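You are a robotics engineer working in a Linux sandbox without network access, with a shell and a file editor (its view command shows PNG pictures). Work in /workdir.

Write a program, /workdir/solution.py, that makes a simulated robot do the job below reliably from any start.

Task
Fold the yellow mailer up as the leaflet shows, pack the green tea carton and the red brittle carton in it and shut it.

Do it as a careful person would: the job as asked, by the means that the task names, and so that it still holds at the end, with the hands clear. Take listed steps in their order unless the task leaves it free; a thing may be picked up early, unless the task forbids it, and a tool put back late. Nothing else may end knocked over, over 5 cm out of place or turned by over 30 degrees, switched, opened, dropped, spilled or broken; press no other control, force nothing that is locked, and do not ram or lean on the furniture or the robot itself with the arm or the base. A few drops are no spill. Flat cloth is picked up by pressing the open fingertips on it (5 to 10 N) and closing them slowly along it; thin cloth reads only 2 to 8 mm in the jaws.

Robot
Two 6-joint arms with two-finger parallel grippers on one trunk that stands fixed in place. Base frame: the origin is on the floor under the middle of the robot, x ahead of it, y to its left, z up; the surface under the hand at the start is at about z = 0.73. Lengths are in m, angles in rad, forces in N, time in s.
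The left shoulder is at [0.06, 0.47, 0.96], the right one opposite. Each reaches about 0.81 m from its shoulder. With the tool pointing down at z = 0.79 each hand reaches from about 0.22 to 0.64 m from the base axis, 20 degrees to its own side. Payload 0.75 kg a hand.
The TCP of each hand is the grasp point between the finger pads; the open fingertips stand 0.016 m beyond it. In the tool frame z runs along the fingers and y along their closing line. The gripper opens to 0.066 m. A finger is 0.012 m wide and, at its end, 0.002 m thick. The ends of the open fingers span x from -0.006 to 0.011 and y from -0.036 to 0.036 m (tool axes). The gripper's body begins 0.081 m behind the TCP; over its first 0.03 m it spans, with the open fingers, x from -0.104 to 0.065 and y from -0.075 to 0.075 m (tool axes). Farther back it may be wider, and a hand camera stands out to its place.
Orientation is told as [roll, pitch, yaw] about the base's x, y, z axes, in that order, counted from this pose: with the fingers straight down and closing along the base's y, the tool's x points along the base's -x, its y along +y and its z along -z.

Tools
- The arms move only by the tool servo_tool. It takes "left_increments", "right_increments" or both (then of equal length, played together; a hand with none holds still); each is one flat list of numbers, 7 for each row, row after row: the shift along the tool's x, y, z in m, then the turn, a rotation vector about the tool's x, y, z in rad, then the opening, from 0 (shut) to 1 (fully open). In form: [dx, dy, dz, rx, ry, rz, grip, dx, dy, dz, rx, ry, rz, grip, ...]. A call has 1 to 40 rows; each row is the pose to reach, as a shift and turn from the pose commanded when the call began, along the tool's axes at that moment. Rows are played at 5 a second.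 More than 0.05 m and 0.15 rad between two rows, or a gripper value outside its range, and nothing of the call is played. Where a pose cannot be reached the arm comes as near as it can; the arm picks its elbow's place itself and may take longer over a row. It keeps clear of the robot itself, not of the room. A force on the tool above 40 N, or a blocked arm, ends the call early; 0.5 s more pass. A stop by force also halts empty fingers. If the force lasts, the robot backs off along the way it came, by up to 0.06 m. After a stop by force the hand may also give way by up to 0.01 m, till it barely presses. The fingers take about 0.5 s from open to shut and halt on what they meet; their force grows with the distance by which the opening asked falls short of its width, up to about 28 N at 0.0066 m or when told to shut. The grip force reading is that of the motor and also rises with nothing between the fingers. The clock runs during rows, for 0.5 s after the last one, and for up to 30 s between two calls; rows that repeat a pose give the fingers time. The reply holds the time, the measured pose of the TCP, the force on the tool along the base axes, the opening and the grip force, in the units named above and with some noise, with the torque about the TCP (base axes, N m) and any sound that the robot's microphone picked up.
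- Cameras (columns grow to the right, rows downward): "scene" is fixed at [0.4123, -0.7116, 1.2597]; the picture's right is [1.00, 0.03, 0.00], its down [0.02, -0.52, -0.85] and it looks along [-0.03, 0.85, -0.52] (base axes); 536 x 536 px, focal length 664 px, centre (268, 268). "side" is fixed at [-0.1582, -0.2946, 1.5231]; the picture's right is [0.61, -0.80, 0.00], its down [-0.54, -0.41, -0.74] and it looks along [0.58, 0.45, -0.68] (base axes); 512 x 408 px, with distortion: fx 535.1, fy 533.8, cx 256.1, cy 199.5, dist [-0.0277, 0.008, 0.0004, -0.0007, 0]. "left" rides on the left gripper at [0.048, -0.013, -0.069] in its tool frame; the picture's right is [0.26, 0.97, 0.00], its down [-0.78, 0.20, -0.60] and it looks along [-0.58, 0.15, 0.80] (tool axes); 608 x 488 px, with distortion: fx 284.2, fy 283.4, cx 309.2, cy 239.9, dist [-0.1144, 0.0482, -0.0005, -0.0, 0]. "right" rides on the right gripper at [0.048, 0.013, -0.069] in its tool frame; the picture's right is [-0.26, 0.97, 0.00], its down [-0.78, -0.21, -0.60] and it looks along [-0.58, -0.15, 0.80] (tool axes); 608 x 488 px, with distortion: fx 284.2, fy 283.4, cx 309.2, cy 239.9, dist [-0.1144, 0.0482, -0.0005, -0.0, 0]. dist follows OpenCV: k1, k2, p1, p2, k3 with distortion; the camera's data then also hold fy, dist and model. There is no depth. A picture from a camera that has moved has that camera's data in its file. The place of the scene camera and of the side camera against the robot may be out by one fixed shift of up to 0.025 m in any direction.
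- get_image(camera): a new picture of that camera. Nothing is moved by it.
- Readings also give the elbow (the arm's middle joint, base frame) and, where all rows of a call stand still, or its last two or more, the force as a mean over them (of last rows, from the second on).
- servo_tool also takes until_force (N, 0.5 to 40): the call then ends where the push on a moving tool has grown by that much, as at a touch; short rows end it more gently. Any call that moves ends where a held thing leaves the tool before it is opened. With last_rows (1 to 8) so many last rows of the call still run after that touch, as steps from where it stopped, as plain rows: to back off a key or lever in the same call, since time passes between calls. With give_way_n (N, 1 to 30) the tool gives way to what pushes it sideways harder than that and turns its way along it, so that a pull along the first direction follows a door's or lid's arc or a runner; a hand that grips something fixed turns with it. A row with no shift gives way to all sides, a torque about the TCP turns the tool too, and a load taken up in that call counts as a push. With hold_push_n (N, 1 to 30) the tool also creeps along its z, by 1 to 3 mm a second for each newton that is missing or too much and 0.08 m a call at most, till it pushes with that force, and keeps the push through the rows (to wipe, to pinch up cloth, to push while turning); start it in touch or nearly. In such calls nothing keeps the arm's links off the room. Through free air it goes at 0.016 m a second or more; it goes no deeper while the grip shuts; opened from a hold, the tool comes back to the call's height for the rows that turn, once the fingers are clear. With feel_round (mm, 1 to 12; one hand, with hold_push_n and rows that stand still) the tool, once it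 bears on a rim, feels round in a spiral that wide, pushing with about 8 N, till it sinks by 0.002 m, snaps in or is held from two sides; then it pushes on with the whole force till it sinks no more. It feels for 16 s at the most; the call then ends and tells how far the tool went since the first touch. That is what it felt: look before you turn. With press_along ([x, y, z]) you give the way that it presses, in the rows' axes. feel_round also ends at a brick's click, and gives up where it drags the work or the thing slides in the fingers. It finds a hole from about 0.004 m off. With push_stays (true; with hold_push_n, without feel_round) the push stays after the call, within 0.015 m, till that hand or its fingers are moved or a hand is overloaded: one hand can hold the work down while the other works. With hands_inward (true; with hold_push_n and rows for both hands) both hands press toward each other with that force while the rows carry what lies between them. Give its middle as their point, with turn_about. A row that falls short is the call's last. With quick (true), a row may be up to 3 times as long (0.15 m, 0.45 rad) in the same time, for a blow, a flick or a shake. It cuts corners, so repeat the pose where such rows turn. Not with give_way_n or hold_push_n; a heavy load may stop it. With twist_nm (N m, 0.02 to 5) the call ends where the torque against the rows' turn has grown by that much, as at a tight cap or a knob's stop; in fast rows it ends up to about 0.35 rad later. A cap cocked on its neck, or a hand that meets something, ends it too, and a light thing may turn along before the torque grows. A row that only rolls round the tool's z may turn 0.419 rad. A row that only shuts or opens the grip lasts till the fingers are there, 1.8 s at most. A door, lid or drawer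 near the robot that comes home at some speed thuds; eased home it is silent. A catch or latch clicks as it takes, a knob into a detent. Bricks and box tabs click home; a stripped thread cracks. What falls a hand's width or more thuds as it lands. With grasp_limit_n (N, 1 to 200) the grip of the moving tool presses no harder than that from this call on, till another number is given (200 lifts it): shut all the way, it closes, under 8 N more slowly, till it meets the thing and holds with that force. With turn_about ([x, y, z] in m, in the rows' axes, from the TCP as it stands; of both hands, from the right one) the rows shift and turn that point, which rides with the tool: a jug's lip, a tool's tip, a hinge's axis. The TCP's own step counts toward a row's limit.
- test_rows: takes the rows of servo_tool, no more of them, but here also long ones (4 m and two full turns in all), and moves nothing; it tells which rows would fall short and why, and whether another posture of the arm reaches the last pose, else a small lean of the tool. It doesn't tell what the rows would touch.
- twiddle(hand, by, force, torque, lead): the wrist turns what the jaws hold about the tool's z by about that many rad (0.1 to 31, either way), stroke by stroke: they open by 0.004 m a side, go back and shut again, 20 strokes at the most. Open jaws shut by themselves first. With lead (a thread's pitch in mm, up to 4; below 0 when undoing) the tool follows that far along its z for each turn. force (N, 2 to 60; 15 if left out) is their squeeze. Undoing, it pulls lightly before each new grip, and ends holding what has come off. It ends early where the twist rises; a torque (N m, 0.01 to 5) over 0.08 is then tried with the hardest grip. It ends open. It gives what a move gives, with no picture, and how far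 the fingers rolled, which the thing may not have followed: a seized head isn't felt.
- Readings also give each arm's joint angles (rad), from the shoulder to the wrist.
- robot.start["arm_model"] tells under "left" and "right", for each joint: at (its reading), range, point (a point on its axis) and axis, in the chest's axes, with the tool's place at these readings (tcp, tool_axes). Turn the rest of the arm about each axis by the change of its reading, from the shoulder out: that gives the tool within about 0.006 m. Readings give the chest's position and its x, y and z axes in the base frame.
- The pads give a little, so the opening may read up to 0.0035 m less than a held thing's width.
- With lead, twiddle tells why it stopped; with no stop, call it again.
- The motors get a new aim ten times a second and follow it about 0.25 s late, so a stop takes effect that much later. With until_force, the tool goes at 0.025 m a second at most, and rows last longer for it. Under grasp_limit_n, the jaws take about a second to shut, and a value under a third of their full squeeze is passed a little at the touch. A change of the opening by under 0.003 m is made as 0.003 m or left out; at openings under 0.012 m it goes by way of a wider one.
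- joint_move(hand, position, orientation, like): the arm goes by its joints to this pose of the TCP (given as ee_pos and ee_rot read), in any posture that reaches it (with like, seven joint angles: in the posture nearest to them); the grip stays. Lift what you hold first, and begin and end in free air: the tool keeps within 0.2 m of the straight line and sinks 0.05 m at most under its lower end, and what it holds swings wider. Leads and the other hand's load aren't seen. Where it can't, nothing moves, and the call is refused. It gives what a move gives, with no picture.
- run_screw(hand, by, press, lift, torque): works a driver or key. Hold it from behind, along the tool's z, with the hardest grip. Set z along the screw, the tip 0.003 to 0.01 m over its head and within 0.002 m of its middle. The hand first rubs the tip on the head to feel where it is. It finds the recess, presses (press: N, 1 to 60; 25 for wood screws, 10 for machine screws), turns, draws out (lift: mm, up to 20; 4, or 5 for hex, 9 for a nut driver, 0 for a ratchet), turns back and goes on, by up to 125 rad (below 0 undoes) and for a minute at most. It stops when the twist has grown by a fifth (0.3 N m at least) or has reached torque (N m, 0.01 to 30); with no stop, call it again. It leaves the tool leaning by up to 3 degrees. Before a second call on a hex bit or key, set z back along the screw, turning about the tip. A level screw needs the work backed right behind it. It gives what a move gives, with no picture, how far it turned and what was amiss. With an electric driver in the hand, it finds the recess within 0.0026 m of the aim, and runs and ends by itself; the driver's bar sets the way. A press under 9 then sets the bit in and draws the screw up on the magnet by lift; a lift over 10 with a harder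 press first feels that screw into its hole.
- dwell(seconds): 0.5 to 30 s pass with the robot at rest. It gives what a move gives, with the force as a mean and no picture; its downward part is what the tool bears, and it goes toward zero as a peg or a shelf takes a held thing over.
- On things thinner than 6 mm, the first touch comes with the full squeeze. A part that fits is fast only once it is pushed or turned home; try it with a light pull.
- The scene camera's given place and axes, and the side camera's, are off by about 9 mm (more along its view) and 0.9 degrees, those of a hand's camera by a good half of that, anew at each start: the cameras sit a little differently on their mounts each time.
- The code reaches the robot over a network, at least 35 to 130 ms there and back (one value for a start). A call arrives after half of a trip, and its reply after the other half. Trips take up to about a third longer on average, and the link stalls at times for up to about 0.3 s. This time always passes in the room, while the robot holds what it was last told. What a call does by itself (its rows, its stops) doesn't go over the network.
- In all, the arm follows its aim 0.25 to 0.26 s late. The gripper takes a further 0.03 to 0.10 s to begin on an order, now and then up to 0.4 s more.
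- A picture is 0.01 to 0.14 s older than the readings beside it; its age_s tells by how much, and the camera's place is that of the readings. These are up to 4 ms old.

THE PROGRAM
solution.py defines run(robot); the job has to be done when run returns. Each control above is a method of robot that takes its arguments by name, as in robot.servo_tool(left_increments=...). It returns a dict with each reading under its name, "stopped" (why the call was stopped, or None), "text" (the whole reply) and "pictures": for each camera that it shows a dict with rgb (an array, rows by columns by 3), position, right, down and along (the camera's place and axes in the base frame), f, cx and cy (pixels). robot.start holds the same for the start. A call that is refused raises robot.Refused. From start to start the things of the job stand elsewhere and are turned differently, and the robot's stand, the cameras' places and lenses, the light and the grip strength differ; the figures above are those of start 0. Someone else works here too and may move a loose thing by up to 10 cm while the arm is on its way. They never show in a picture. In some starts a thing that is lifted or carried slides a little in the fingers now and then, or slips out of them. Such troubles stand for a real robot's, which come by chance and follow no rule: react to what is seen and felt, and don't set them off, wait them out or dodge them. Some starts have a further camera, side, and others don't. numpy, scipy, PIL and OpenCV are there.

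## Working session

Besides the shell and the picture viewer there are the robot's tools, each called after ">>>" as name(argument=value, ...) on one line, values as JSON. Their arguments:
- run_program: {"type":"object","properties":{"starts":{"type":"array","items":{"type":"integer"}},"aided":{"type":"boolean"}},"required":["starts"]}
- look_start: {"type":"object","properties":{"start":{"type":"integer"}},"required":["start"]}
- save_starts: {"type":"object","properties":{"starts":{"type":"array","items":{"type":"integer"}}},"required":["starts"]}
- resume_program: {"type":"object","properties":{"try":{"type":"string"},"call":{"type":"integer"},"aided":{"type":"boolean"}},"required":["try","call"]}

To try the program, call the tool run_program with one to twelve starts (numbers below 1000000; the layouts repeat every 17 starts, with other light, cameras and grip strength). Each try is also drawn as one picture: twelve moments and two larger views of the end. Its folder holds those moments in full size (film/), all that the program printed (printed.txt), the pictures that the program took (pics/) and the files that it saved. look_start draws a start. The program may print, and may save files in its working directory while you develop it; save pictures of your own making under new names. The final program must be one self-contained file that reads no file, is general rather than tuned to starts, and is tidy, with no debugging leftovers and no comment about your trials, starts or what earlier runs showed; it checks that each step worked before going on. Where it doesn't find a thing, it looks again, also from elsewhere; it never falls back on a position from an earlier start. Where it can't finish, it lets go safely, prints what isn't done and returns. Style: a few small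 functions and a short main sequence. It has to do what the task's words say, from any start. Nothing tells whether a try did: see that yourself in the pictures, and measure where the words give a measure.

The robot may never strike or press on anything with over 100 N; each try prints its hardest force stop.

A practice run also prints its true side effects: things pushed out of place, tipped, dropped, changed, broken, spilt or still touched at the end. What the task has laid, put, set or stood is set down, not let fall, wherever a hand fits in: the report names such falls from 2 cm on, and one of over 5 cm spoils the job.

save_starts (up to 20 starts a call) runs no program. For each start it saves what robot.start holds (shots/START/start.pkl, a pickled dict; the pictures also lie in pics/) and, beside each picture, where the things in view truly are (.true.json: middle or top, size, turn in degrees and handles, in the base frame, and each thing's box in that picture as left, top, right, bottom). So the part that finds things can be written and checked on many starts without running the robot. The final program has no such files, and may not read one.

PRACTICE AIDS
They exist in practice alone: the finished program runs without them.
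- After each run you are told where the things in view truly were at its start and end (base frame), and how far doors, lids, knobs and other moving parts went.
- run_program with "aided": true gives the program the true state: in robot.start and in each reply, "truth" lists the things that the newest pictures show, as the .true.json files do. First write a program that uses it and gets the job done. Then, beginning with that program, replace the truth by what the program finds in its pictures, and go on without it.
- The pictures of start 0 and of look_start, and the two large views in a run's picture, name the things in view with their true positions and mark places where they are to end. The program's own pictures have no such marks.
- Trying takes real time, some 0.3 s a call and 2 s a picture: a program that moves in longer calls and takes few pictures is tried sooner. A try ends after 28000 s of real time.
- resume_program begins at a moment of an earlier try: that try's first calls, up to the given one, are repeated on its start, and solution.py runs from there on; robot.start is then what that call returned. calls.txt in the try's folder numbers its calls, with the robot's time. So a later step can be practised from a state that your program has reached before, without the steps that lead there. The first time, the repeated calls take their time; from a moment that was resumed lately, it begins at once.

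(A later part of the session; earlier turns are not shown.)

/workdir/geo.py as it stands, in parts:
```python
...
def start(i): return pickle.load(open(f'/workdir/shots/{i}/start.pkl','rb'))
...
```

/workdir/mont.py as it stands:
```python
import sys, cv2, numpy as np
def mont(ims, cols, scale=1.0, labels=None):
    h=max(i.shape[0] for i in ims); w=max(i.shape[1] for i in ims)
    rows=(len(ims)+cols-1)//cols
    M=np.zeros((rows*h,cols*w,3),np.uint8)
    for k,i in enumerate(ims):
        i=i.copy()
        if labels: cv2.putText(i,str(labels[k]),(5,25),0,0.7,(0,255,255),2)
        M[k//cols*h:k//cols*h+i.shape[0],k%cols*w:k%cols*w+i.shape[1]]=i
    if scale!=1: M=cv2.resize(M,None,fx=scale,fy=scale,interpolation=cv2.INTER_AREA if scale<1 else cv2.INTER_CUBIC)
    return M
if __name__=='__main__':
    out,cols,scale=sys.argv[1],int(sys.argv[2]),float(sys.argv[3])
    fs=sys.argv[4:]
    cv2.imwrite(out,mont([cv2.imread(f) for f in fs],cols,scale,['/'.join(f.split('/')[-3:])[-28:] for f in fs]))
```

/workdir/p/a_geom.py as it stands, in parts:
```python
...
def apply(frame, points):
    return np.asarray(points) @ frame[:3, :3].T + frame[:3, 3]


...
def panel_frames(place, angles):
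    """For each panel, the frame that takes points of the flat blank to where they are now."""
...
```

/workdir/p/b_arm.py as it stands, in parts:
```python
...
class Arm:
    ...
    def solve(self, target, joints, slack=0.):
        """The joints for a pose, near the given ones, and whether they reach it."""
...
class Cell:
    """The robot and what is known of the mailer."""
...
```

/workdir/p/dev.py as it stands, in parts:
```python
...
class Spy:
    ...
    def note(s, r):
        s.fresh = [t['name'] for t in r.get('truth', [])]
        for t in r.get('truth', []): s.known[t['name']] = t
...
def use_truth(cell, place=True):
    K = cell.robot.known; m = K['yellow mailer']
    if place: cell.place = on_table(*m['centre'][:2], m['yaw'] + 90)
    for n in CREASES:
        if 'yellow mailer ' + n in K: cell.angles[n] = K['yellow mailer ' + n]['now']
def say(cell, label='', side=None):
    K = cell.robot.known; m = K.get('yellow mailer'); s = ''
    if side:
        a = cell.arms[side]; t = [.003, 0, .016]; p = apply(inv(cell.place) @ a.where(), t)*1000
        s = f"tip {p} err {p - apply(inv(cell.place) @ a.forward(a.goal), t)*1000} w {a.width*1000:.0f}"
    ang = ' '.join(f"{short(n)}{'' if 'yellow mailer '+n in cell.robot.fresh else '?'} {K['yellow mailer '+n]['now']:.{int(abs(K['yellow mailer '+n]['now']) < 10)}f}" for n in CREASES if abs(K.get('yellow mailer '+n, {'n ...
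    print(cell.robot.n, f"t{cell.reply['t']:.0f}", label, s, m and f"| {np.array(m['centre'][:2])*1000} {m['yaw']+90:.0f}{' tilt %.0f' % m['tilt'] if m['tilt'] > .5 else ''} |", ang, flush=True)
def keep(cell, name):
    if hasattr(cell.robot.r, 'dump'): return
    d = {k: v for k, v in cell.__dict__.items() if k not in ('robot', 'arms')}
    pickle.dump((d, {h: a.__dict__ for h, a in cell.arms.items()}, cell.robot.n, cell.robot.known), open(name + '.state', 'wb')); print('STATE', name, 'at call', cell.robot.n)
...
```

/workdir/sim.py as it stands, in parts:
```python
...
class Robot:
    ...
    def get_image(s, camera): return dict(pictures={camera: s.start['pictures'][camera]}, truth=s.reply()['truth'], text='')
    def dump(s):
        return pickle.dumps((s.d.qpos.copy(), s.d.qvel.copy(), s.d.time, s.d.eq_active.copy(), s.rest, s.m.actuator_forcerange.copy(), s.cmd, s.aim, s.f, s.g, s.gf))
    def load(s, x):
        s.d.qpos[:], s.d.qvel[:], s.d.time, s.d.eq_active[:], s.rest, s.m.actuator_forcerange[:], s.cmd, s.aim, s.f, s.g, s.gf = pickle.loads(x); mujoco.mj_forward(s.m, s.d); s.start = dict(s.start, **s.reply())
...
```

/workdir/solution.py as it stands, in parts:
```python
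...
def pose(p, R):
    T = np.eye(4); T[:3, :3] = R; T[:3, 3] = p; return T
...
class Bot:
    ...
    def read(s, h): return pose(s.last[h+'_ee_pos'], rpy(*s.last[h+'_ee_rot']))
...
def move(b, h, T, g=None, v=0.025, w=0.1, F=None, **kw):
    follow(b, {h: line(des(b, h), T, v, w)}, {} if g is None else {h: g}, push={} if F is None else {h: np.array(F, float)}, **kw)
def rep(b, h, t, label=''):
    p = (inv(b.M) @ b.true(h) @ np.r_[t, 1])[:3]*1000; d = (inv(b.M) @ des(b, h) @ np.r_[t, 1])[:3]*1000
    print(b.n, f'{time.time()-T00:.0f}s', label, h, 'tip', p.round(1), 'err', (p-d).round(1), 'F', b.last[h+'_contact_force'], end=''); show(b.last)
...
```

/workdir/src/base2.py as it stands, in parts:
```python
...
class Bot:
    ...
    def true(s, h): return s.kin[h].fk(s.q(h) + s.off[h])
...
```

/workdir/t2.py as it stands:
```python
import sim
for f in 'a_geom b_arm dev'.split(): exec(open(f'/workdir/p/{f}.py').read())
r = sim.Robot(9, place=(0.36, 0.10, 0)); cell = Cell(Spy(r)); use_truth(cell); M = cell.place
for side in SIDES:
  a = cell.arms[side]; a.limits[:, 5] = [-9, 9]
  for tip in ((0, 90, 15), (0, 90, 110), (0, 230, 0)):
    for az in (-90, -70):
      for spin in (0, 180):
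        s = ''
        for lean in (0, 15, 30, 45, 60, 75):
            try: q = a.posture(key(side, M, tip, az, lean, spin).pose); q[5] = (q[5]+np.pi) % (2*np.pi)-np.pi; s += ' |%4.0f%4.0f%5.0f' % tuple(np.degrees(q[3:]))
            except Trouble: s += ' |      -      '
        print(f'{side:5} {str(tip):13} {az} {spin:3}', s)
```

View /workdir/start0/pics/000_scene.png

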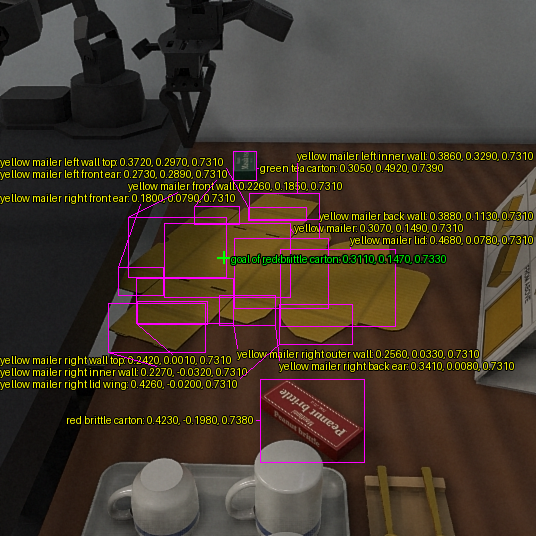

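```bash
cd /workdir && ls -la v | head -50; ls runs; ls runs/013_start9 runs/013_start9/pics; cat runs/013_start9/printed.txt | tail -30; cat shots/9/pics/000_scene.true.json | head -60
```

```text
total 10988
drwxr-xr-x  2 agent agent    4096 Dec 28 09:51 .
drwxr-xr-x 10 agent agent    4096 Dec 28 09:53 ..
-rw-r--r--  1 agent agent 3276236 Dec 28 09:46 a.png
-rw-r--r--  1 agent agent  851665 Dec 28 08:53 b.png
-rw-r--r--  1 agent agent 4027677 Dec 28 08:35 c.png
-rw-r--r--  1 agent agent 2704280 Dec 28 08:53 ortho.png
-rw-r--r--  1 agent agent  376279 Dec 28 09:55 s.png
002_start7
003_start14
004_start1
004_start13
005_start9
006_start9
007_start9
008_start9
009_start9
010_start9
011_start9
012_start9
013_start9
014_start9
015_start0
runs/013_start9:
calls.txt
ear3.state
film
film.png
log.pkl
pics
printed.txt
solution.py

runs/013_start9/pics:
040_right.json
040_right.png
046_right.json
046_right.png
049_right.json
049_right.png
31 45s  right tip [  85.6 -141.     9.2] err [ 0.6 -0.8 -4.2] F [16.5, 11.9, -4.9]   T ([0.338, 0.109, 0.731], -78.0, 0) right back ear 11 | n 12
       [10.9 -0. ]
32 58s  right tip [  85.6 -139.6   15.2] err [ 0.6 -1.4 -4.3] F [15.5, 10.4, -4.6]   T ([0.338, 0.109, 0.731], -78.0, 0) right back ear 18 | n 12
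       [17.5 -0. ]
33 70s  right tip [  74.6 -120.4   26.1] err [-10.4  13.7  -1.5] F [-1.5, -0.5, -4.1]   T ([0.338, 0.109, 0.731], -78.0, 0) right back ear 3 | n 12
       [ 2.8 -0. ]
34 80s  right tip [  78.2 -118.4   35.3] err [-6.8  8.4 -1.5] F [-11.7, -13.3, 1.3]   T ([0.338, 0.109, 0.731], -78.0, 0) right back ear 3 | n 12
       [ 2.8 -0. ]
36 90s  right tip [  83.5 -132.9   39.6] err [-1.5  0.9 -4.2] F [13.5, 14.0, -3.8]   T ([0.338, 0.109, 0.731], -78.0, 0) right back ear 3 | n 12
       [ 2.8 -0. ]
STATE ear3 at call 37
{"time_s": 0.0, "things": [{"name": "yellow mailer", "centre": [0.336, 0.109, 0.731], "size": [0.186, 0.113, 0.003], "yaw": -79.0, "tilt": 0, "foot_top_z": [0.73, 0.733], "box": [178, 305, 291, 366]}, {"name": "green tea carton", "centre": [0.443, 0.508, 0.739], "size": [0.105, 0.044, 0.019], "yaw": 117.0, "tilt": 0, "foot_top_z": [0.73, 0.749], "box": [222, 241, 267, 263]}, {"name": "yellow mailer inside", "top": [0.34, 0.11, 0.733], "size": [0.142, 0.086], "yaw": -79.0}, {"name": "red brittle carton", "centre": [0.402, -0.184, 0.738], "size": [0.11, 0.042, 0.017], "yaw": 43.0, "tilt": 0, "foot_top_z": [0.73, 0.747], "box": [298, 398, 379, 476]}, {"name": "yellow mailer right front ear", "centre": [0.272, -0.02, 0.731], "handles": [[0.28, -0.038, 0.731]], "moves": "turns", "axis": [-0.98, -0.19, 0.0], "pivot": [0.266, 0.004, 0.731], "now": -0.0, "shut_open": [90.0, 0.0], "box": [171, 365, 226, 393]}, {"name": "yellow mailer right outer wall", "centre": [0.361, -0.014, 0.731], "moves": "turns", "axis": [-0.98, -0.19, 0.0], "pivot": [0.354, 0.018, 0.731], "now": -0.0, "shut_open": [90.0, 0.0], "box": [216, 350, 315, 391]}, {"name": "yellow mailer front wall", "centre": [0.249, 0.093, 0.731], "moves": "turns", "axis": [-0.19, 0.98, 0.0], "pivot":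 [0.281, 0.099, 0.731], "now": 0.0, "shut_open": [90.0, 0.0], "box": [138, 317, 216, 376]}, {"name": "yellow mailer right wall top", "centre": [0.367, -0.049, 0.731], "moves": "turns", "axis": [-0.98, -0.19, 0.0], "pivot": [0.367, -0.046, 0.731], "now": 0.0, "shut_open": [90.0, 0.0], "box": [237, 370, 314, 392]}, {"name": "yellow mailer right inner wall", "centre": [0.374, -0.084, 0.731], "handles": [[0.379, -0.108, 0.731]], "moves": "turns", "axis": [-0.98, -0.19, 0.0], "pivot": [0.368, -0.053, 0.731], "now": 0.0, "shut_open": [90.0, 0.0], "box": [239, 373, 338, 418]}, {"name": "yellow mailer right back ear", "centre": [0.444, 0.013, 0.731], "handles": [[0.444, -0.006, 0.731]], "moves": "turns", "axis": [-0.98, -0.19, 0.0], "pivot": [0.442, 0.038, 0.731], "now": 0.0, "shut_open": [90.0, 0.0], "box": [292, 341, 337, 365]}, {"name": "yellow mailer back wall", "centre": [0.424, 0.127, 0.731], "moves": "turns", "axis": [0.19, -0.98, 0.0], "pivot": [0.392, 0.12, 0.731], "now": -0.0, "shut_open": [90.0, 0.0], "box": [242, 300, 329, 350]}, {"name": "yellow mailer left front ear", "centre": [0.228, 0.206, 0.731], "handles": [[0.229, 0.225, 0.731]], "moves": "turns", "axis": [0.98, 0.19, 0.0], "pivot": [0.231, 0.181, 0.731], "now": -0.0, "shut_open": [90.0, 0.0], "box": [137, 306, 175, 323]}, {"name": "yellow mailer left inner wall", "centre": [0.299, 0.303, 0.731], "handles": [[0.294, 0.327, 0.731]], "moves": "turns", "axis": [0.98, 0.19, 0.0], "pivot": [0.305, 0.272, 0.731], "now": 0.0, "shut_open": [90.0, 0.0], "box": [159, 282, 224, 301]}, {"name": "yellow mailer left outer wall", "centre": [0.312, 0.233, 0.731], "moves": "turns", "axis": [0.98, 0.19, 0.0], "pivot": [0.319, 0.201, 0.731], "now": -0.0, "shut_open": [90.0, 0.0], "box": [166, 293, 240, 317]}, {"name": "yellow mailer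 left wall top", "centre": [0.305, 0.268, 0.731], "moves": "turns", "axis": [0.98, 0.19, 0.0], "pivot": [0.306, 0.265, 0.731], "now": 0.0, "shut_open": [90.0, 0.0], "box": [167, 292, 225, 302]}, {"name": "yellow mailer right lid wing", "centre": [0.53, 0.039, 0.731], "handles": [[0.546, 0.018, 0.731]], "moves": "turns", "axis": [-0.98, -0.19, 0.0], "pivot": [0.524, 0.062, 0.731], "now": 0.0, "shut_open": [90.0, 0.0], "box": [327, 327, 394, 349]}]}
```

```bash
cd /workdir && python3 - <<'E'
import json,glob
seen={}
for f in glob.glob('shots/*/pics/*.true.json'):
    for t in json.load(open(f))['things']:
        seen.setdefault(t['name'],t)
for k,t in seen.items(): print(k,{a:b for a,b in t.items() if a not in('name','box')})
E
ls runs/002_start7/pics runs/003_start14/pics runs/015_start0/pics; cat runs/013_start9/calls.txt | head -20
```

```text
yellow mailer {'centre': [0.303, 0.122, 0.731], 'size': [0.186, 0.113, 0.003], 'yaw': -88.0, 'tilt': 0, 'foot_top_z': [0.73, 0.733]}
green tea carton {'centre': [0.513, 0.45, 0.739], 'size': [0.105, 0.044, 0.019], 'yaw': 78.0, 'tilt': 0, 'foot_top_z': [0.73, 0.749]}
yellow mailer inside {'top': [0.307, 0.122, 0.733], 'size': [0.142, 0.086], 'yaw': -88.0}
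red brittle carton {'centre': [0.407, -0.177, 0.738], 'size': [0.11, 0.042, 0.017], 'yaw': 84.0, 'tilt': 0, 'foot_top_z': [0.73, 0.747]}
yellow mailer right wall top {'centre': [0.308, -0.04, 0.731], 'moves': 'turns', 'axis': [-1.0, -0.03, 0.0], 'pivot': [0.308, -0.036, 0.731], 'now': 0.0, 'shut_open': [90.0, 0.0]}
yellow mailer left lid wing {'centre': [0.476, 0.234, 0.731], 'handles': [[0.486, 0.258, 0.731]], 'moves': 'turns', 'axis': [1.0, 0.03, 0.0], 'pivot': [0.475, 0.21, 0.731], 'now': -0.0, 'shut_open': [90.0, 0.0]}
yellow mailer right inner wall {'centre': [0.309, -0.075, 0.731], 'handles': [[0.31, -0.099, 0.731]], 'moves': 'turns', 'axis': [-1.0, -0.03, 0.0], 'pivot': [0.308, -0.043, 0.731], 'now': 0.0, 'shut_open': [90.0, 0.0]}
yellow mailer right outer wall {'centre': [0.307, -0.004, 0.731], 'moves': 'turns', 'axis': [-1.0, -0.03, 0.0], 'pivot': [0.306, 0.029, 0.731], 'now': -0.0, 'shut_open': [90.0, 0.0]}
yellow mailer left back ear {'centre': [0.387, 0.24, 0.731], 'handles': [[0.382, 0.259, 0.731]], 'moves': 'turns', 'axis': [1.0, 0.03, 0.0], 'pivot': [0.39, 0.215, 0.731], 'now': 0.0, 'shut_open': [90.0, 0.0]}
yellow mailer right back ear {'centre': [0.394, 0.01, 0.731], 'handles': [[0.391, -0.009, 0.731]], 'moves': 'turns', 'axis': [-1.0, -0.03, 0.0], 'pivot': [0.395, 0.035, 0.731], 'now': 0.0, 'shut_open': [90.0, 0.0]}
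yellow mailer left inner wall {'centre': [0.296, 0.319, 0.731], 'handles': [[0.296, 0.344, 0.731]], 'moves': 'turns', 'axis': [1.0, 0.03, 0.0], 'pivot': [0.297, 0.287, 0.731], 'now': 0.0, 'shut_open': [90.0, 0.0]}
yellow mailer left wall top {'centre': [0.298, 0.284, 0.731], 'moves': 'turns', 'axis': [1.0, 0.03, 0.0], 'pivot': [0.298, 0.28, 0.731], 'now': 0.0, 'shut_open': [90.0, 0.0]}
yellow mailer right front ear {'centre': [0.219, 0.005, 0.731], 'handles': [[0.223, -0.015, 0.731]], 'moves': 'turns', 'axis': [-1.0, -0.03, 0.0], 'pivot': [0.216, 0.03, 0.731], 'now': -0.0, 'shut_open': [90.0, 0.0]}
yellow mailer left outer wall {'centre': [0.299, 0.248, 0.731], 'moves': 'turns', 'axis': [1.0, 0.03, 0.0], 'pivot': [0.3, 0.216, 0.731], 'now': -0.0, 'shut_open': [90.0, 0.0]}
yellow mailer right lid wing {'centre': [0.483, 0.022, 0.731], 'handles': [[0.494, -0.002, 0.731]], 'moves': 'turns', 'axis': [-1.0, -0.03, 0.0], 'pivot': [0.48, 0.046, 0.731], 'now': 0.0, 'shut_open': [90.0, 0.0]}
yellow mailer back wall {'centre': [0.392, 0.125, 0.731], 'moves': 'turns', 'axis': [0.03, -1.0, 0.0], 'pivot': [0.359, 0.124, 0.731], 'now': -0.0, 'shut_open': [90.0, 0.0]}
yellow mailer left front ear {'centre': [0.301, 0.273, 0.731], 'handles': [[0.314, 0.289, 0.731]], 'moves': 'turns', 'axis': [0.89, -0.46, 0.0], 'pivot': [0.288, 0.252, 0.731], 'now': -0.0, 'shut_open': [90.0, 0.0]}
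yellow mailer lid {'centre': [0.424, 0.056, 0.731], 'moves': 'turns', 'axis': [-0.53, -0.85, 0.0], 'pivot': [0.377, 0.085, 0.731], 'now': -0.0, 'shut_open': [90.0, 0.0]}
yellow mailer front wall {'centre': [0.199, 0.197, 0.731], 'moves': 'turns', 'axis': [0.53, 0.85, 0.0], 'pivot': [0.226, 0.18, 0.731], 'now': 0.0, 'shut_open': [90.0, 0.0]}
yellow mailer tuck flap {'centre': [0.495, 0.012, 0.731], 'handles': [[0.513, 0.0, 0.731]], 'moves': 'turns', 'axis': [-0.53, -0.85, 0.0], 'pivot': [0.47, 0.027, 0.731], 'now': -0.0, 'shut_open': [90.0, 0.0]}
banded mug {'centre': [0.389, -0.416, 0.77], 'size': [0.084, 0.058, 0.072], 'yaw': 177.0, 'tilt': 180, 'foot_top_z': [0.734, 0.806]}
green tea mat {'centre': [0.377, -0.715, 0.732], 'size': [0.42, 0.31, 0.004], 'yaw': -90.0, 'tilt': 0, 'foot_top_z': [0.73, 0.734]}
small mesh pot {'centre': [0.515, -0.435, 0.774], 'size': [0.072, 0.072, 0.088], 'yaw': -180.0, 'tilt': 0, 'foot_top_z': [0.73, 0.818]}
banded cup {'centre': [0.282, -0.416, 0.762], 'size': [0.08, 0.058, 0.055], 'yaw': 177.0, 'tilt': 180, 'foot_top_z': [0.734, 0.789]}
cup tray {'centre': [0.34, -0.37, 0.738], 'size': [0.2, 0.23, 0.016], 'yaw': -90.0, 'tilt': 0, 'foot_top_z': [0.73, 0.746]}
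tea setting leaflet {'centre': [0.674, -0.695, 0.863], 'size': [0.42, 0.193, 0.265], 'yaw': -90.0, 'tilt': 0, 'foot_top_z': [0.73, 0.995]}
brass spoon {'centre': [0.49, -0.32, 0.744], 'size': [0.108, 0.021, 0.006], 'yaw': -90.0, 'tilt': 0, 'foot_top_z': [0.741, 0.747]}
runs/002_start7/pics:
000_left.json
000_left.png
000_right.json
000_right.png
000_scene.json
000_scene.png
000_side.json
000_side.png
003_left.json
003_left.png
006_left.json
006_left.png
008_left.json
008_left.png
010_left.json
010_left.png
012_left.json
012_left.png
015_left.json
015_left.png
017_left.json
017_left.png
019_left.json
019_left.png
021_left.json
021_left.png
024_left.json
024_left.png
026_left.json
026_left.png
027_scene.json
027_scene.png
028_side.json
028_side.png

runs/003_start14/pics:
000_left.json
000_left.png
000_right.json
000_right.png
000_scene.json
000_scene.png
000_side.json
000_side.png
004_left.json
004_left.png
006_left.json
006_left.png
008_left.json
008_left.png
012_left.json
012_left.png
014_left.json
014_left.png
016_left.json
016_left.png
020_left.json
020_left.png
022_left.json
022_left.png
024_left.json
024_left.png
028_left.json
028_left.png
030_left.json
030_left.png
032_left.json
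032_left.png
034_left.json
034_left.png
037_left.json
037_left.png
039_left.json
039_left.png

runs/015_start0/pics:
000_left.json
000_left.png
000_right.json
000_right.png
000_scene.json
000_scene.png
000_side.json
000_side.png
004_scene.json
004_scene.png
006_scene.json
006_scene.png
008_scene.json
008_scene.png
010_scene.json
010_scene.png
012_scene.json
012_scene.png
014_scene.json
014_scene.png
016_scene.json
016_scene.png
1 1.6 s servo_tool
2 3.4 s servo_tool
3 3.4 s get_image
4 3.5 s get_image
5 6.8 s servo_tool
6 6.8 s get_image
7 6.9 s get_image
8 11.7 s servo_tool
9 11.8 s get_image
10 11.9 s get_image
11 15.8 s servo_tool
12 15.8 s get_image
13 15.9 s get_image
14 19.2 s servo_tool
15 19.3 s get_image
16 19.4 s get_image
17 23.2 s servo_tool
18 24.4 s servo_tool
19 25.1 s servo_tool
20 26.5 s servo_tool
```

```bash
cd /workdir && python3 mont.py v/a.png 4 0.6 runs/002_start7/pics/0[0-2]*_left.png
```

```text
(no output)
```

View /workdir/v/a.png

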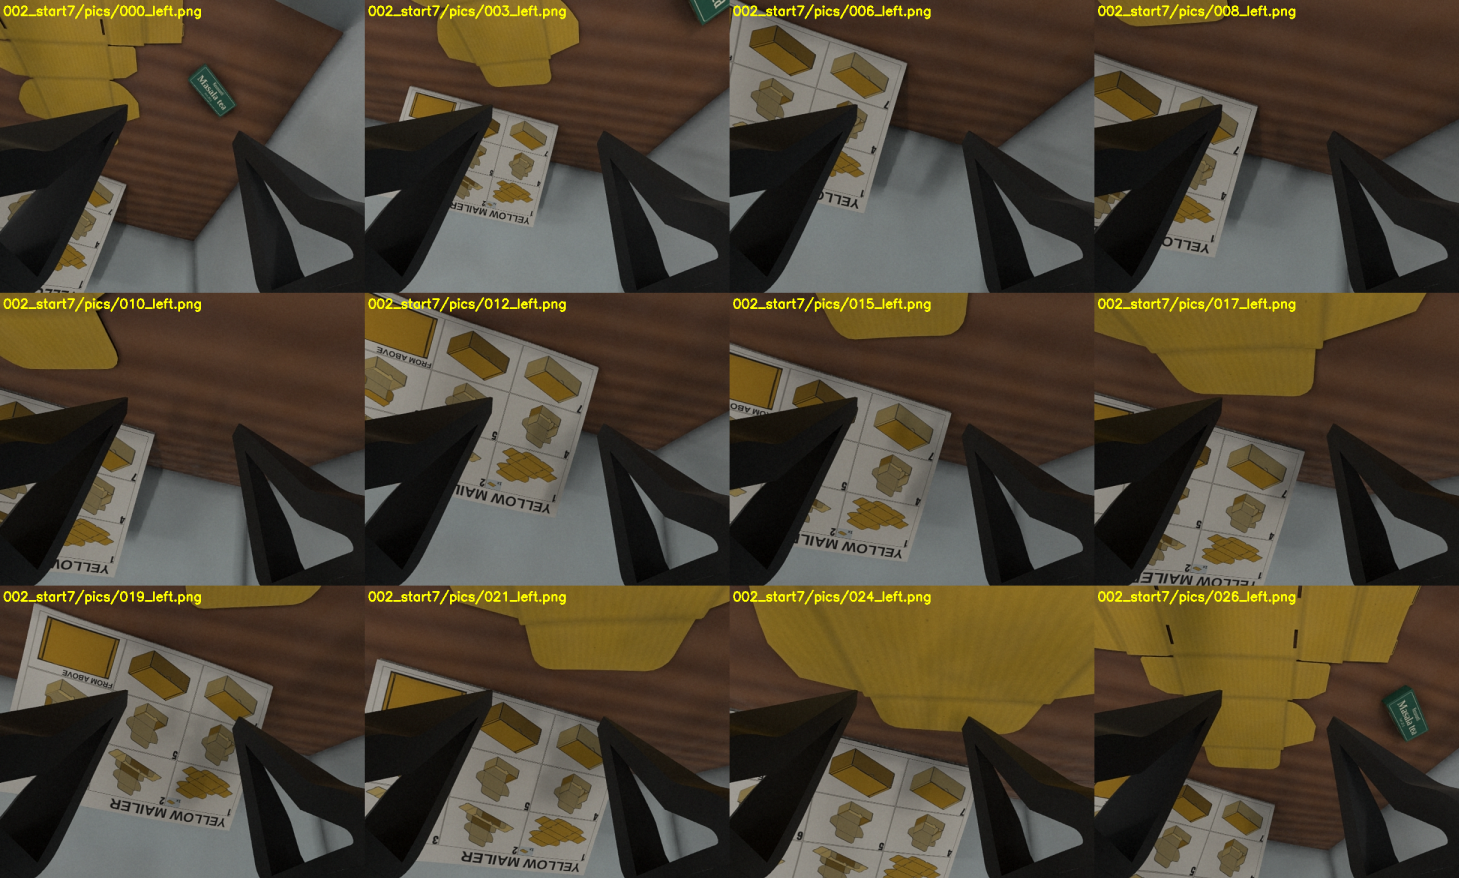

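```bash
cd /workdir && python3 t2.py; python3 -c "
from geo import *
s=start(9); print(np.degrees(s['arm_model']['left']['range'])); print(np.array(s['arm_model']['left']['point'])); print(np.array(s['arm_model']['left']['axis'])); print(s['arm_model']['left']['tcp'])"
```

```text
left  (0, 90, 15)   -90   0  |  -0  42 -137 |  25  29 -164 |  65  29  152 |  91  41  121 | 100  57  105 | -78 -74  -84
left  (0, 90, 15)   -90 180  |   0  42   43 |  25  30   16 |  63  29  -27 |  89  41  -58 |  99  57  -74 | 101  73  -82
left  (0, 90, 15)   -70   0  |  -0  42 -117 |  20  23 -138 |  89  17  150 |      -       | -47 -58  -87 | -48 -79  -95
left  (0, 90, 15)   -70 180  |   0  42   63 |  20  23   41 |  86  17  -29 | 124  35  -72 |      -       |      -      
left  (0, 90, 110)  -90   0  |  -0  56 -137 |  17  44 -155 |  44  38  176 |  72  43  145 |  90  56  123 |  98  72  109
left  (0, 90, 110)  -90 180  |   0  57   43 |  17  45   25 |  44  39   -4 |  71  43  -35 |  89  56  -57 |  98  72  -70
left  (0, 90, 110)  -70   0  |  -0  56 -117 |  12  38 -129 |  44  24 -163 |  97  28  141 | -58 -47  -69 | -51 -70  -83
left  (0, 90, 110)  -70 180  |   0  57   63 |  12  39   50 |  44  25   16 |  96  28  -39 | 120  47  -68 |      -      
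left  (0, 230, 0)   -90   0  |  -0  29 -155 |  35  26  164 |  63  34  129 |  73  47  110 |  76  62  100 |  76  76   95
left  (0, 230, 0)   -90 180  |   0  30   25 |  34  27  -15 |  62  34  -50 |  73  48  -68 |  76  62  -78 |  76  76  -84
left  (0, 230, 0)   -70   0  |  -0  30 -135 |  40  18  180 |  90  26  123 | 103  43   99 | -77 -61  -93 | -81 -76  -99
left  (0, 230, 0)   -70 180  |   0  30   45 |  39  19    0 |  87  26  -55 | 102  43  -80 | 102  60  -92 |  98  76  -98
right (0, 90, 15)   -90   0  |  -0  69 -122 |  12  46 -132 |  39  30 -160 |  86  28  152 | 114  42  122 | -55 -60  -70
right (0, 90, 15)   -90 180  |   0  69   58 |  12  47   47 |  39  30   20 |  84  29  -26 | 112  42  -57 | 124  60  -69
right (0, 90, 15)   -70   0  |  -0  69 -102 |   5  42 -106 |  24  18 -125 |      -       | -26 -37  -78 |      -      
right (0, 90, 15)   -70 180  |   0  69   78 |   5  42   73 |  25  18   53 | 125  14  -48 |      -       | -22 -59   96
right (0, 90, 110)  -90   0  |  -0  80 -122 |  10  57 -130 |  29  40 -148 |  66  31  175 | 102  39  138 | -60 -55  -61
right (0, 90, 110)  -90 180  |   0  81   58 |  10  58   50 |  29  40   32 |  65  32   -4 | 100  39  -41 | 119  55  -60
right (0, 90, 110)  -70   0  |  -0  81 -102 |   4  54 -105 |  15  30 -115 |  72  12 -173 | -36 -26  -66 |      -      
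right (0, 90, 110)  -70 180  |   0  81   78 |   4  54   74 |  15  30   63 |  71  12    7 |      -       | -25 -50  101
right (0, 230, 0)   -90   0  |  -0  46 -131 |  22  30 -154 |  64  26  160 |  97  37  124 | 108  54  107 | -68 -72  -82
right (0, 230, 0)   -90 180  |   0  47   48 |  21  31   26 |  63  27  -19 |  95  37  -55 | 107  54  -72 | 111  71  -81
right (0, 230, 0)   -70   0  |  -0  46 -111 |  14  25 -126 |  85  13  161 |      -       | -37 -54  -85 |      -      
right (0, 230, 0)   -70 180  |   0  46   68 |  15  25   52 |  83  14  -18 | -47 -31  109 |      -       |      -      
[[-175.0002  175.0002]
 [-103.9999   70.    ]
 [   0.        0.    ]
 [   2.0002  178.0002]
 [-175.0002  175.0002]
 [-105.0002  125.9997]
 [-175.0002  175.0002]]
[[ 0.06    0.47   -0.048 ]
 [ 0.06    0.47    0.    ]
 [ 0.06    0.47    0.    ]
 [ 0.0757  0.4612  0.3053]
 [ 0.2492  0.3642  0.2831]
 [ 0.3359  0.3158  0.2721]
 [ 0.3339  0.3167  0.1673]]
[[ 0.      0.     -1.    ]
 [ 0.488   0.8729  0.    ]
 [ 0.      0.      0.    ]
 [ 0.488   0.8729  0.    ]
 [-0.8675  0.4849  0.1109]
 [ 0.4878  0.8729 -0.0014]
 [ 0.0189 -0.0089  0.9998]]
[0.3322, 0.3175, 0.0724]
```

```bash
cd /workdir && cat > mkp <<'E'
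#!/bin/bash
cd /workdir; cat p/[a-w]_*.py p/dev.py "$@" > solution.py; python3 -m py_compile solution.py; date
E
chmod +x mkp
cat >> p/dev.py <<'E'
def from_old(robot, path, n):
    d = pickle.load(open(path, 'rb')); st = pickle.load(open(f'/workdir/shots/{n}/start.pkl', 'rb'))
    class R: start = st
    cell = Cell(R); cell.robot = Spy(robot, d['n']); cell.reply = d['last']; cell.robot.note(d['last'])
    for h, a in cell.arms.items():
        a.read(d['last']); a.offsets = d['off'][h]; a.mount = d['mount'][h]; a.command = d['cmd'][h]; a.goal = a.solve(a.command, a.joints)[0] + a.offsets; a.grip = d['grip'][h]
    cell.place = d['M']; return cell
def peek(cell, *cams, label='peek'):
    for c in cams: cell.robot.get_image(camera=c)
    say(cell, label)
E
cat > p/x2.py <<'E'


def hold(cell, side, x, y, toward, lean, spin, grip=0):
    K = lambda z, **k: key(side, cell.place, (x, y, z), toward, lean, spin, grip, **k)
    return [K(60, step=None), K(10, step=25), K(BOARD, step=5), K(BOARD, push=(0, 0, -6)), K(BOARD, push=(0, 0, -13))]
def run(robot):
    cell = from_old(robot, '/workdir/runs/006_start9/cal.state', 9); M = cell.place; say(cell, 'start')
    cell.move(right=hold(cell, 'right', 10, 60, -90, 35, 90, 0.8), left=[key('left', M, (187, 150, 30), -90, 10, 180, 1, 1, step=None)]); say(cell, 'hold', 'right')
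    peek(cell, 'left'); keep(cell, 'hold')
    F = M @ pose((.187, .138, 0)); side = 'left'
    K = lambda y, z, lean, push=(0, 0, 0), step=4: key(side, F, (0, y, z), -90, lean, 180, 1, 1, push, step)
    cell.move(left=[K(8, 10, 10, step=15), K(8, 0, 10, (0, 0, -3))]); say(cell, 'down', side)
    cell.move(left=[K(0, 0, 10, (0, -2, -3)), K(0, 0, 10, (0, -5, -3))]); say(cell, 'in', side); keep(cell, 'in')
    cell.move(left=[K(0, 2, 10, (0, -4, 0), 2), K(-1, 12, 10, (0, -4, 0), 2)]); say(cell, 'up', side); peek(cell, 'left')
    cell.move(left=[K(-2, 25, 10, (0, -4, 0), 3)]); say(cell, 'up', side); peek(cell, 'left')
    cell.move(left=[K(-3, 40, 10, (0, -4, 0), 3)]); say(cell, 'up', side); peek(cell, 'left')
    cell.move(left=[K(10, 30, 10, (0, 0, 0)), K(10, 10, 10)]); say(cell, 'off', side); peek(cell, 'left', 'scene'); keep(cell, 'off')
E
./mkp p/x2.py
```

```text
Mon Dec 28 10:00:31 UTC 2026
```

>>> resume_program(try="006_start9", call=16, aided=true)

```text
start 9: the program ran to its end; ended at 35 s after 13 calls; force stops 0; side effects: gift box is still touched; picture: runs/016_start9/film.png
truly, at the start (base frame, m): yellow mailer middle [0.336, 0.109, 0.731], turned -79.0 degrees; green tea carton middle [0.443, 0.508, 0.739], turned 117.0 degrees; yellow mailer inside top [0.34, 0.11, 0.733], turned -79.0 degrees; red brittle carton middle [0.402, -0.184, 0.738], turned 43.0 degrees; yellow mailer right front ear middle [0.272, -0.02, 0.731], turned to -0.0 degrees (shut 90.0, open 0.0); yellow mailer right outer wall middle [0.361, -0.014, 0.731], turned to -0.0 degrees (shut 90.0, open 0.0); yellow mailer front wall middle [0.249, 0.093, 0.731], turned to 0.0 degrees (shut 90.0, open 0.0); yellow mailer right wall top middle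 [0.367, -0.049, 0.731], turned to 0.0 degrees (shut 90.0, open 0.0); yellow mailer right inner wall middle [0.374, -0.084, 0.731], turned to 0.0 degrees (shut 90.0, open 0.0); yellow mailer right back ear middle [0.444, 0.013, 0.731], turned to 0.0 degrees (shut 90.0, open 0.0); yellow mailer back wall middle [0.424, 0.127, 0.731], turned to -0.0 degrees (shut 90.0, open 0.0); yellow mailer left front ear middle [0.228, 0.206, 0.731], turned to -0.0 degrees (shut 90.0, open 0.0); yellow mailer left inner wall middle [0.299, 0.303, 0.731], turned to 0.0 degrees (shut 90.0, open 0.0); yellow mailer left outer wall middle [0.312, 0.233, 0.731], turned to -0.0 degrees (shut 90.0, open 0.0); yellow mailer left wall top middle [0.305, 0.268, 0.731], turned to 0.0 degrees (shut 90.0, open 0.0); yellow mailer right lid wing middle [0.53, 0.039, 0.731], turned to 0.0 degrees (shut 90.0, open 0.0)
truly, at the end (base frame, m): yellow mailer middle [0.338, 0.11, 0.731], turned -80.0 degrees; green tea carton middle [0.443, 0.508, 0.739], turned 117.0 degrees; yellow mailer inside top [0.342, 0.111, 0.733], turned -80.0 degrees; red brittle carton middle [0.402, -0.184, 0.738], turned 43.0 degrees; yellow mailer left lid wing middle [0.492, 0.246, 0.732], turned to -0.0 degrees (shut 90.0, open 0.0); yellow mailer right outer wall middle [0.36, -0.014, 0.732], turned to 0.0 degrees (shut 90.0, open 0.0); yellow mailer right back ear middle [0.445, 0.013, 0.732], turned to 0.0 degrees (shut 90.0, open 0.0); yellow mailer right wall top middle [0.367, -0.049, 0.732], turned to -0.0 degrees (shut 90.0, open 0.0); yellow mailer left back ear middle [0.403, 0.239, 0.732], turned to 0.0 degrees (shut 90.0, open 0.0); yellow mailer right front ear middle [0.272, -0.019, 0.732], turned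 to 0.0 degrees (shut 90.0, open 0.0); yellow mailer back wall middle [0.425, 0.126, 0.732], turned to 0.0 degrees (shut 90.0, open 0.0); yellow mailer front wall middle [0.25, 0.094, 0.732], turned to 0.0 degrees (shut 90.0, open 0.0); yellow mailer lid middle [0.511, 0.142, 0.732], turned to -0.0 degrees (shut 90.0, open 0.0); yellow mailer right inner wall middle [0.373, -0.084, 0.732], turned to -0.0 degrees (shut 90.0, open 0.0); yellow mailer tuck flap middle [0.593, 0.157, 0.732], turned to -0.0 degrees (shut 90.0, open 0.0); yellow mailer right lid wing middle [0.53, 0.037, 0.732], turned to 0.0 degrees (shut 90.0, open 0.0)
truly, parts that move: yellow mailer right front ear turns from 90 (shut) to 0 (open) degrees: -0 at the start, -0 to -0 on the way, 0 at the end; yellow mailer right outer wall turns from 90 (shut) to 0 (open) degrees: -0 at the start, -0 to -0 on the way, 0 at the end; yellow mailer front wall turns from 90 (shut) to 0 (open) degrees: 0 at the start, 0 to 0 on the way, 0 at the end; yellow mailer right wall top turns from 90 (shut) to 0 (open) degrees: 0 at the start, 0 to 0 on the way, -0 at the end; yellow mailer right inner wall turns from 90 (shut) to 0 (open) degrees: 0 at the start, 0 to 0 on the way, -0 at the end; yellow mailer right back ear turns from 90 (shut) to 0 (open) degrees: 0 at the start, 0 to 0 on the way, 0 at the end; yellow mailer back wall turns from 90 (shut) to 0 (open) degrees: -0 at the start, -0 to 1.5 on the way, 0 at the end; yellow mailer left front ear turns from 90 (shut) to 0 (open) degrees: -0 at the start, -0 to -0 on the way, -0 at the end
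16 t19 start  | [336. 109.] 11 | 
17 t23 hold tip [  8.3 -58.6   5.3] err [-1.7  1.4  2.7] w 52 | [336. 110.] 11 | 
18 t23 peek  | [336. 110.] 11 | 
19 t25 down tip [185.5 113.7   5.3] err [-1.5  0.7 -0.5] w 66 | [336. 110.] 11 | 
20 t26 in tip [186.6 110.    5.4] err [-0.4  5.  -0.4] w 66 | [336. 110.] 11 | 
21 t28 up tip [187.9 103.7  16.8] err [ 0.9 -0.3 -1. ] w 66 | [338. 110.] 10 | BW 1.5 LLW 7.9
22 t28 peek  | [338. 110.] 10 | BW 1.5 LLW 7.9
23 t30 up tip [180.   92.5  30.6] err [ -7.  -10.5  -0.3] w 66 | [338. 110.] 10 | 
24 t30 peek  | [338. 110.] 10 | 
25 t32 up tip [180.9  91.4  44.3] err [ -6.  -10.7  -1.5] w 66 | [338. 110.] 10 | 
26 t32 peek  | [338. 110.] 10 | 
27 t35 off tip [185.9 114.5  16.3] err [-1.1 -0.5  0.5] w 66 | [338. 110.] 10 | 
29 t35 peek  | [338. 110.] 10 |
```

```bash
cd /workdir
cat > p/x3.py <<'E'


def hold(cell, side, x, y, toward, lean, spin, grip=0, force=22):
    K = lambda z, **k: key(side, cell.place, (x, y, z), toward, lean, spin, grip, **k)
    return [K(60, step=None), K(10, step=25), K(BOARD, step=5), K(BOARD, push=(0, 0, -force/2)), K(BOARD, push=(0, 0, -force))]
def swung(panel, point, angles):
    return apply(panel_frames(np.eye(4), angles)[panel], np.array(point)/1000)*1000
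def pry(cell, side, edge, hinge, toward, spin, top=48, force=7, lean=10, say_at=12):
    edge, hinge = np.array([*edge, 0.]), np.array([*hinge, 0.]); out = (edge-hinge)/np.linalg.norm(edge-hinge); L = np.linalg.norm(edge-hinge); up = np.array([0, 0, 1.])
    K = lambda p, push=(0, 0, 0), step=4: key(side, cell.place, p, toward, lean, spin, 1, 1, push, step)
    cell.move(**{side: [K(edge+out*25+up*30, step=None), K(edge+out*16+up*4, step=10), K(edge+out*6, step=3), K(edge+out, -out*2-up*1.5, 2), K(edge+out, -out*force*.6-up*1.5), K(edge+out, -out*force-up*1.5), K(edge+out, -out*force)]}); say(cell, 'in', side)
    for a0 in range(0, top, say_at):
        way = []
        for a in np.radians(np.arange(a0+3, a0+say_at+1, 3)):
            d = out*np.cos(a) + up*np.sin(a); way.append(K(hinge + d*(L+1), -d*force))
        cell.move(**{side: way}); say(cell, f'up {np.degrees(a):.0f}', side)
    cell.move(**{side: [K(hinge + d*(L+1), -d*force/2), K(hinge + d*(L+1)), K(hinge + d*(L+25), step=12)]}); say(cell, 'off', side)
def wing(cell):
    cell.move(right=hold(cell, 'right', 180, 115, -45, 42, 90, 0)); say(cell, 'hold', 'right'); peek(cell, 'left')
    pry(cell, 'left', (187, 138), (187, 82), -90, 180); keep(cell, 'pried')
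def run(robot):
    cell = from_old(robot, '/workdir/runs/006_start9/cal.state', 9); wing(cell)
E
cat > rep.py <<'E'
"replica harness: python3 rep.py experiment.py 'code'"
import sim, sys, glob
for f in sorted(glob.glob('/workdir/p/[a-w]_*.py')) + ['/workdir/p/dev.py', sys.argv[1]]: exec(compile(open(f).read(), f, 'exec'))
def new(n=9, **k):
    global r, cell
    r = sim.Robot(n, **k); cell = Cell(Spy(r)); use_truth(cell); return cell
def save(name): pickle.dump((r.dump(), {h: a.__dict__ for h, a in cell.arms.items()}, {k: v for k, v in cell.__dict__.items() if k not in ('robot', 'arms')}), open(f'/workdir/v/{name}.rep', 'wb'))
def load(name, **k):
    new(**k); x, arms, d = pickle.load(open(f'/workdir/v/{name}.rep', 'rb')); r.load(x); cell.__dict__.update(d); cell.robot.note(r.start)
    for h in arms: cell.arms[h].__dict__.update(arms[h])
    return cell
sheet = {}
try: exec(sys.argv[2])
finally:
    if r.frames: r.sheet(**sheet)
    print({k: round(float(v), 1) for k, v in r.hits.items()})
E
python3 rep.py p/x3.py "new(); wing(cell)"; ./mkp p/x3.py
```

```text
1 t6 hold tip [ 180.7 -114.5    5.5] err [0.7 0.5 2.9] w -2 | [336.4 109.1] 11 | 
2 t6 peek  | [336.4 109.1] 11 | 
3 t11 in tip [186.4 105.7   6.1] err [-0.6 -0.3  0.3] w 66 | [336.5 109.1] 11 | 
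4 t13 up 12 tip [186.4 104.7  16.9] err [-0.6 -0.1 -0.8] w 66 | [336.6 108.9] 11 | LLW 11
5 t14 up 24 tip [186.3 101.5  27.5] err [-0.7  0.4 -1.5] w 66 | [336.7 108.8] 11 | LLW 22
6 t15 up 36 tip [186.3  96.4  37.3] err [-0.7  1.2 -2. ] w 66 | [336.7 108.6] 11 | LLW 34
7 t17 up 48 tip [186.3  89.6  45.6] err [-0.7  2.5 -2.6] w 66 | [336.7 108.6] 11 | LLW 44
8 t18 off tip [187.4 103.9  65.8] err [ 0.4  0.7 -0.2] w 66 | [336.7 108.6] 11 | LLW 23
{'right lid wing/right finger1': 7.3, 'right lid wing/right finger-1': 7.3, 'table/left finger1': 3.3, 'left lid wing/left finger1': 6.5}
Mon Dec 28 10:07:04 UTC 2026
```

>>> resume_program(try="006_start9", call=16, aided=true)

```text
start 9: the program ran to its end; ended at 36 s after 8 calls; force stops 0; side effects: gift box right dust is still touched; picture: runs/017_start9/film.png
truly, at the start (base frame, m): yellow mailer middle [0.336, 0.109, 0.731], turned -79.0 degrees; green tea carton middle [0.443, 0.508, 0.739], turned 117.0 degrees; yellow mailer inside top [0.34, 0.11, 0.733], turned -79.0 degrees; red brittle carton middle [0.402, -0.184, 0.738], turned 43.0 degrees; yellow mailer right front ear middle [0.272, -0.02, 0.731], turned to -0.0 degrees (shut 90.0, open 0.0); yellow mailer right outer wall middle [0.361, -0.014, 0.731], turned to -0.0 degrees (shut 90.0, open 0.0); yellow mailer front wall middle [0.249, 0.093, 0.731], turned to 0.0 degrees (shut 90.0, open 0.0); yellow mailer right wall top middle [0.367, -0.049, 0.731], turned to 0.0 degrees (shut 90.0, open 0.0); yellow mailer right inner wall middle [0.374, -0.084, 0.731], turned to 0.0 degrees (shut 90.0, open 0.0); yellow mailer right back ear middle [0.444, 0.013, 0.731], turned to 0.0 degrees (shut 90.0, open 0.0); yellow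 mailer back wall middle [0.424, 0.127, 0.731], turned to -0.0 degrees (shut 90.0, open 0.0); yellow mailer left front ear middle [0.228, 0.206, 0.731], turned to -0.0 degrees (shut 90.0, open 0.0); yellow mailer left inner wall middle [0.299, 0.303, 0.731], turned to 0.0 degrees (shut 90.0, open 0.0); yellow mailer left outer wall middle [0.312, 0.233, 0.731], turned to -0.0 degrees (shut 90.0, open 0.0); yellow mailer left wall top middle [0.305, 0.268, 0.731], turned to 0.0 degrees (shut 90.0, open 0.0); yellow mailer right lid wing middle [0.53, 0.039, 0.731], turned to 0.0 degrees (shut 90.0, open 0.0)
truly, at the end (base frame, m): yellow mailer middle [0.337, 0.11, 0.732], turned -79.0 degrees; green tea carton middle [0.443, 0.508, 0.739], turned 117.0 degrees; yellow mailer inside top [0.341, 0.111, 0.733], turned -79.0 degrees; red brittle carton middle [0.402, -0.184, 0.738], turned 43.0 degrees; yellow mailer right lid wing middle [0.531, 0.04, 0.731], turned to -0.0 degrees (shut 90.0, open 0.0); yellow mailer left lid wing middle [0.49, 0.247, 0.738], turned to 16.0 degrees (shut 90.0, open 0.0); yellow mailer right back ear middle [0.445, 0.014, 0.732], turned to 0.8 degrees (shut 90.0, open 0.0); yellow mailer lid middle [0.51, 0.144, 0.731], turned to 0.0 degrees (shut 90.0, open 0.0); yellow mailer left back ear middle [0.401, 0.24, 0.732], turned to 0.0 degrees (shut 90.0, open 0.0); yellow mailer back wall middle [0.424, 0.127, 0.732], turned to -0.0 degrees (shut 90.0, open 0.0); yellow mailer tuck flap middle [0.592, 0.161, 0.732], turned to 0.0 degrees (shut 90.0, open 0.0); yellow mailer right outer wall middle [0.362, -0.014, 0.732], turned to 0.8 degrees (shut 90.0, open 0.0); yellow mailer right wall top middle [0.368, -0.049, 0.732], turned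 to -0.0 degrees (shut 90.0, open 0.0); yellow mailer right inner wall middle [0.375, -0.083, 0.733], turned to -0.0 degrees (shut 90.0, open 0.0); yellow mailer left outer wall middle [0.312, 0.233, 0.732], turned to -0.0 degrees (shut 90.0, open 0.0); yellow mailer left wall top middle [0.305, 0.269, 0.732], turned to -0.0 degrees (shut 90.0, open 0.0)
truly, parts that move: yellow mailer right front ear turns from 90 (shut) to 0 (open) degrees: -0 at the start, -0 to -0 on the way, -0 at the end; yellow mailer right outer wall turns from 90 (shut) to 0 (open) degrees: -0 at the start, -0 to 0.8 on the way, 0.8 at the end; yellow mailer front wall turns from 90 (shut) to 0 (open) degrees: 0 at the start, 0 to 0 on the way, 0 at the end; yellow mailer right wall top turns from 90 (shut) to 0 (open) degrees: 0 at the start, 0 to 0 on the way, -0 at the end; yellow mailer right inner wall turns from 90 (shut) to 0 (open) degrees: 0 at the start, 0 to 0 on the way, -0 at the end; yellow mailer right back ear turns from 90 (shut) to 0 (open) degrees: 0 at the start, 0 to 0.8 on the way, 0.8 at the end; yellow mailer back wall turns from 90 (shut) to 0 (open) degrees: -0 at the start, -0 to -0 on the way, -0 at the end; yellow mailer left front ear turns from 90 (shut) to 0 (open) degrees: -0 at the start, -0 to -0 on the way, -0 at the end
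17 t25 hold tip [ 179.2 -112.1    5.3] err [-0.8  2.9  2.7] w 0 | [337. 110.] 11 | 
18 t25 peek  | [337. 110.] 11 | 
19 t29 in tip [186.6 106.7   5.2] err [-0.4  0.7 -0.6] w 66 | [337. 110.] 11 | 
20 t30 up 12 tip [186.4 106.3  12.6] err [-0.6  1.5 -5.1] w 66 | [337. 110.] 11 | LLW 7.5
21 t32 up 24 tip [186.5 105.1  22. ] err [-0.5  4.1 -7. ] w 66 | [337. 110.] 11 tilt 1 | LLW 14 RBE 0.8 ROW 0.8 RLW 0.7
22 t33 up 36 tip [186.7  99.6  32.9] err [-0.3  4.5 -6.4] w 66 | [337. 110.] 11 | LLW 30 RBE 0.8 ROW 0.8
23 t35 up 48 tip [186.8  93.8  42.2] err [-0.2  6.6 -5.9] w 66 | [337. 110.] 11 | LLW 41 RBE 0.8 ROW 0.8
24 t36 off tip [187.3 104.7  64. ] err [ 0.3  1.5 -2. ] w 66 | [337. 110.] 11 | LLW 16 RBE 0.8 ROW 0.8
```

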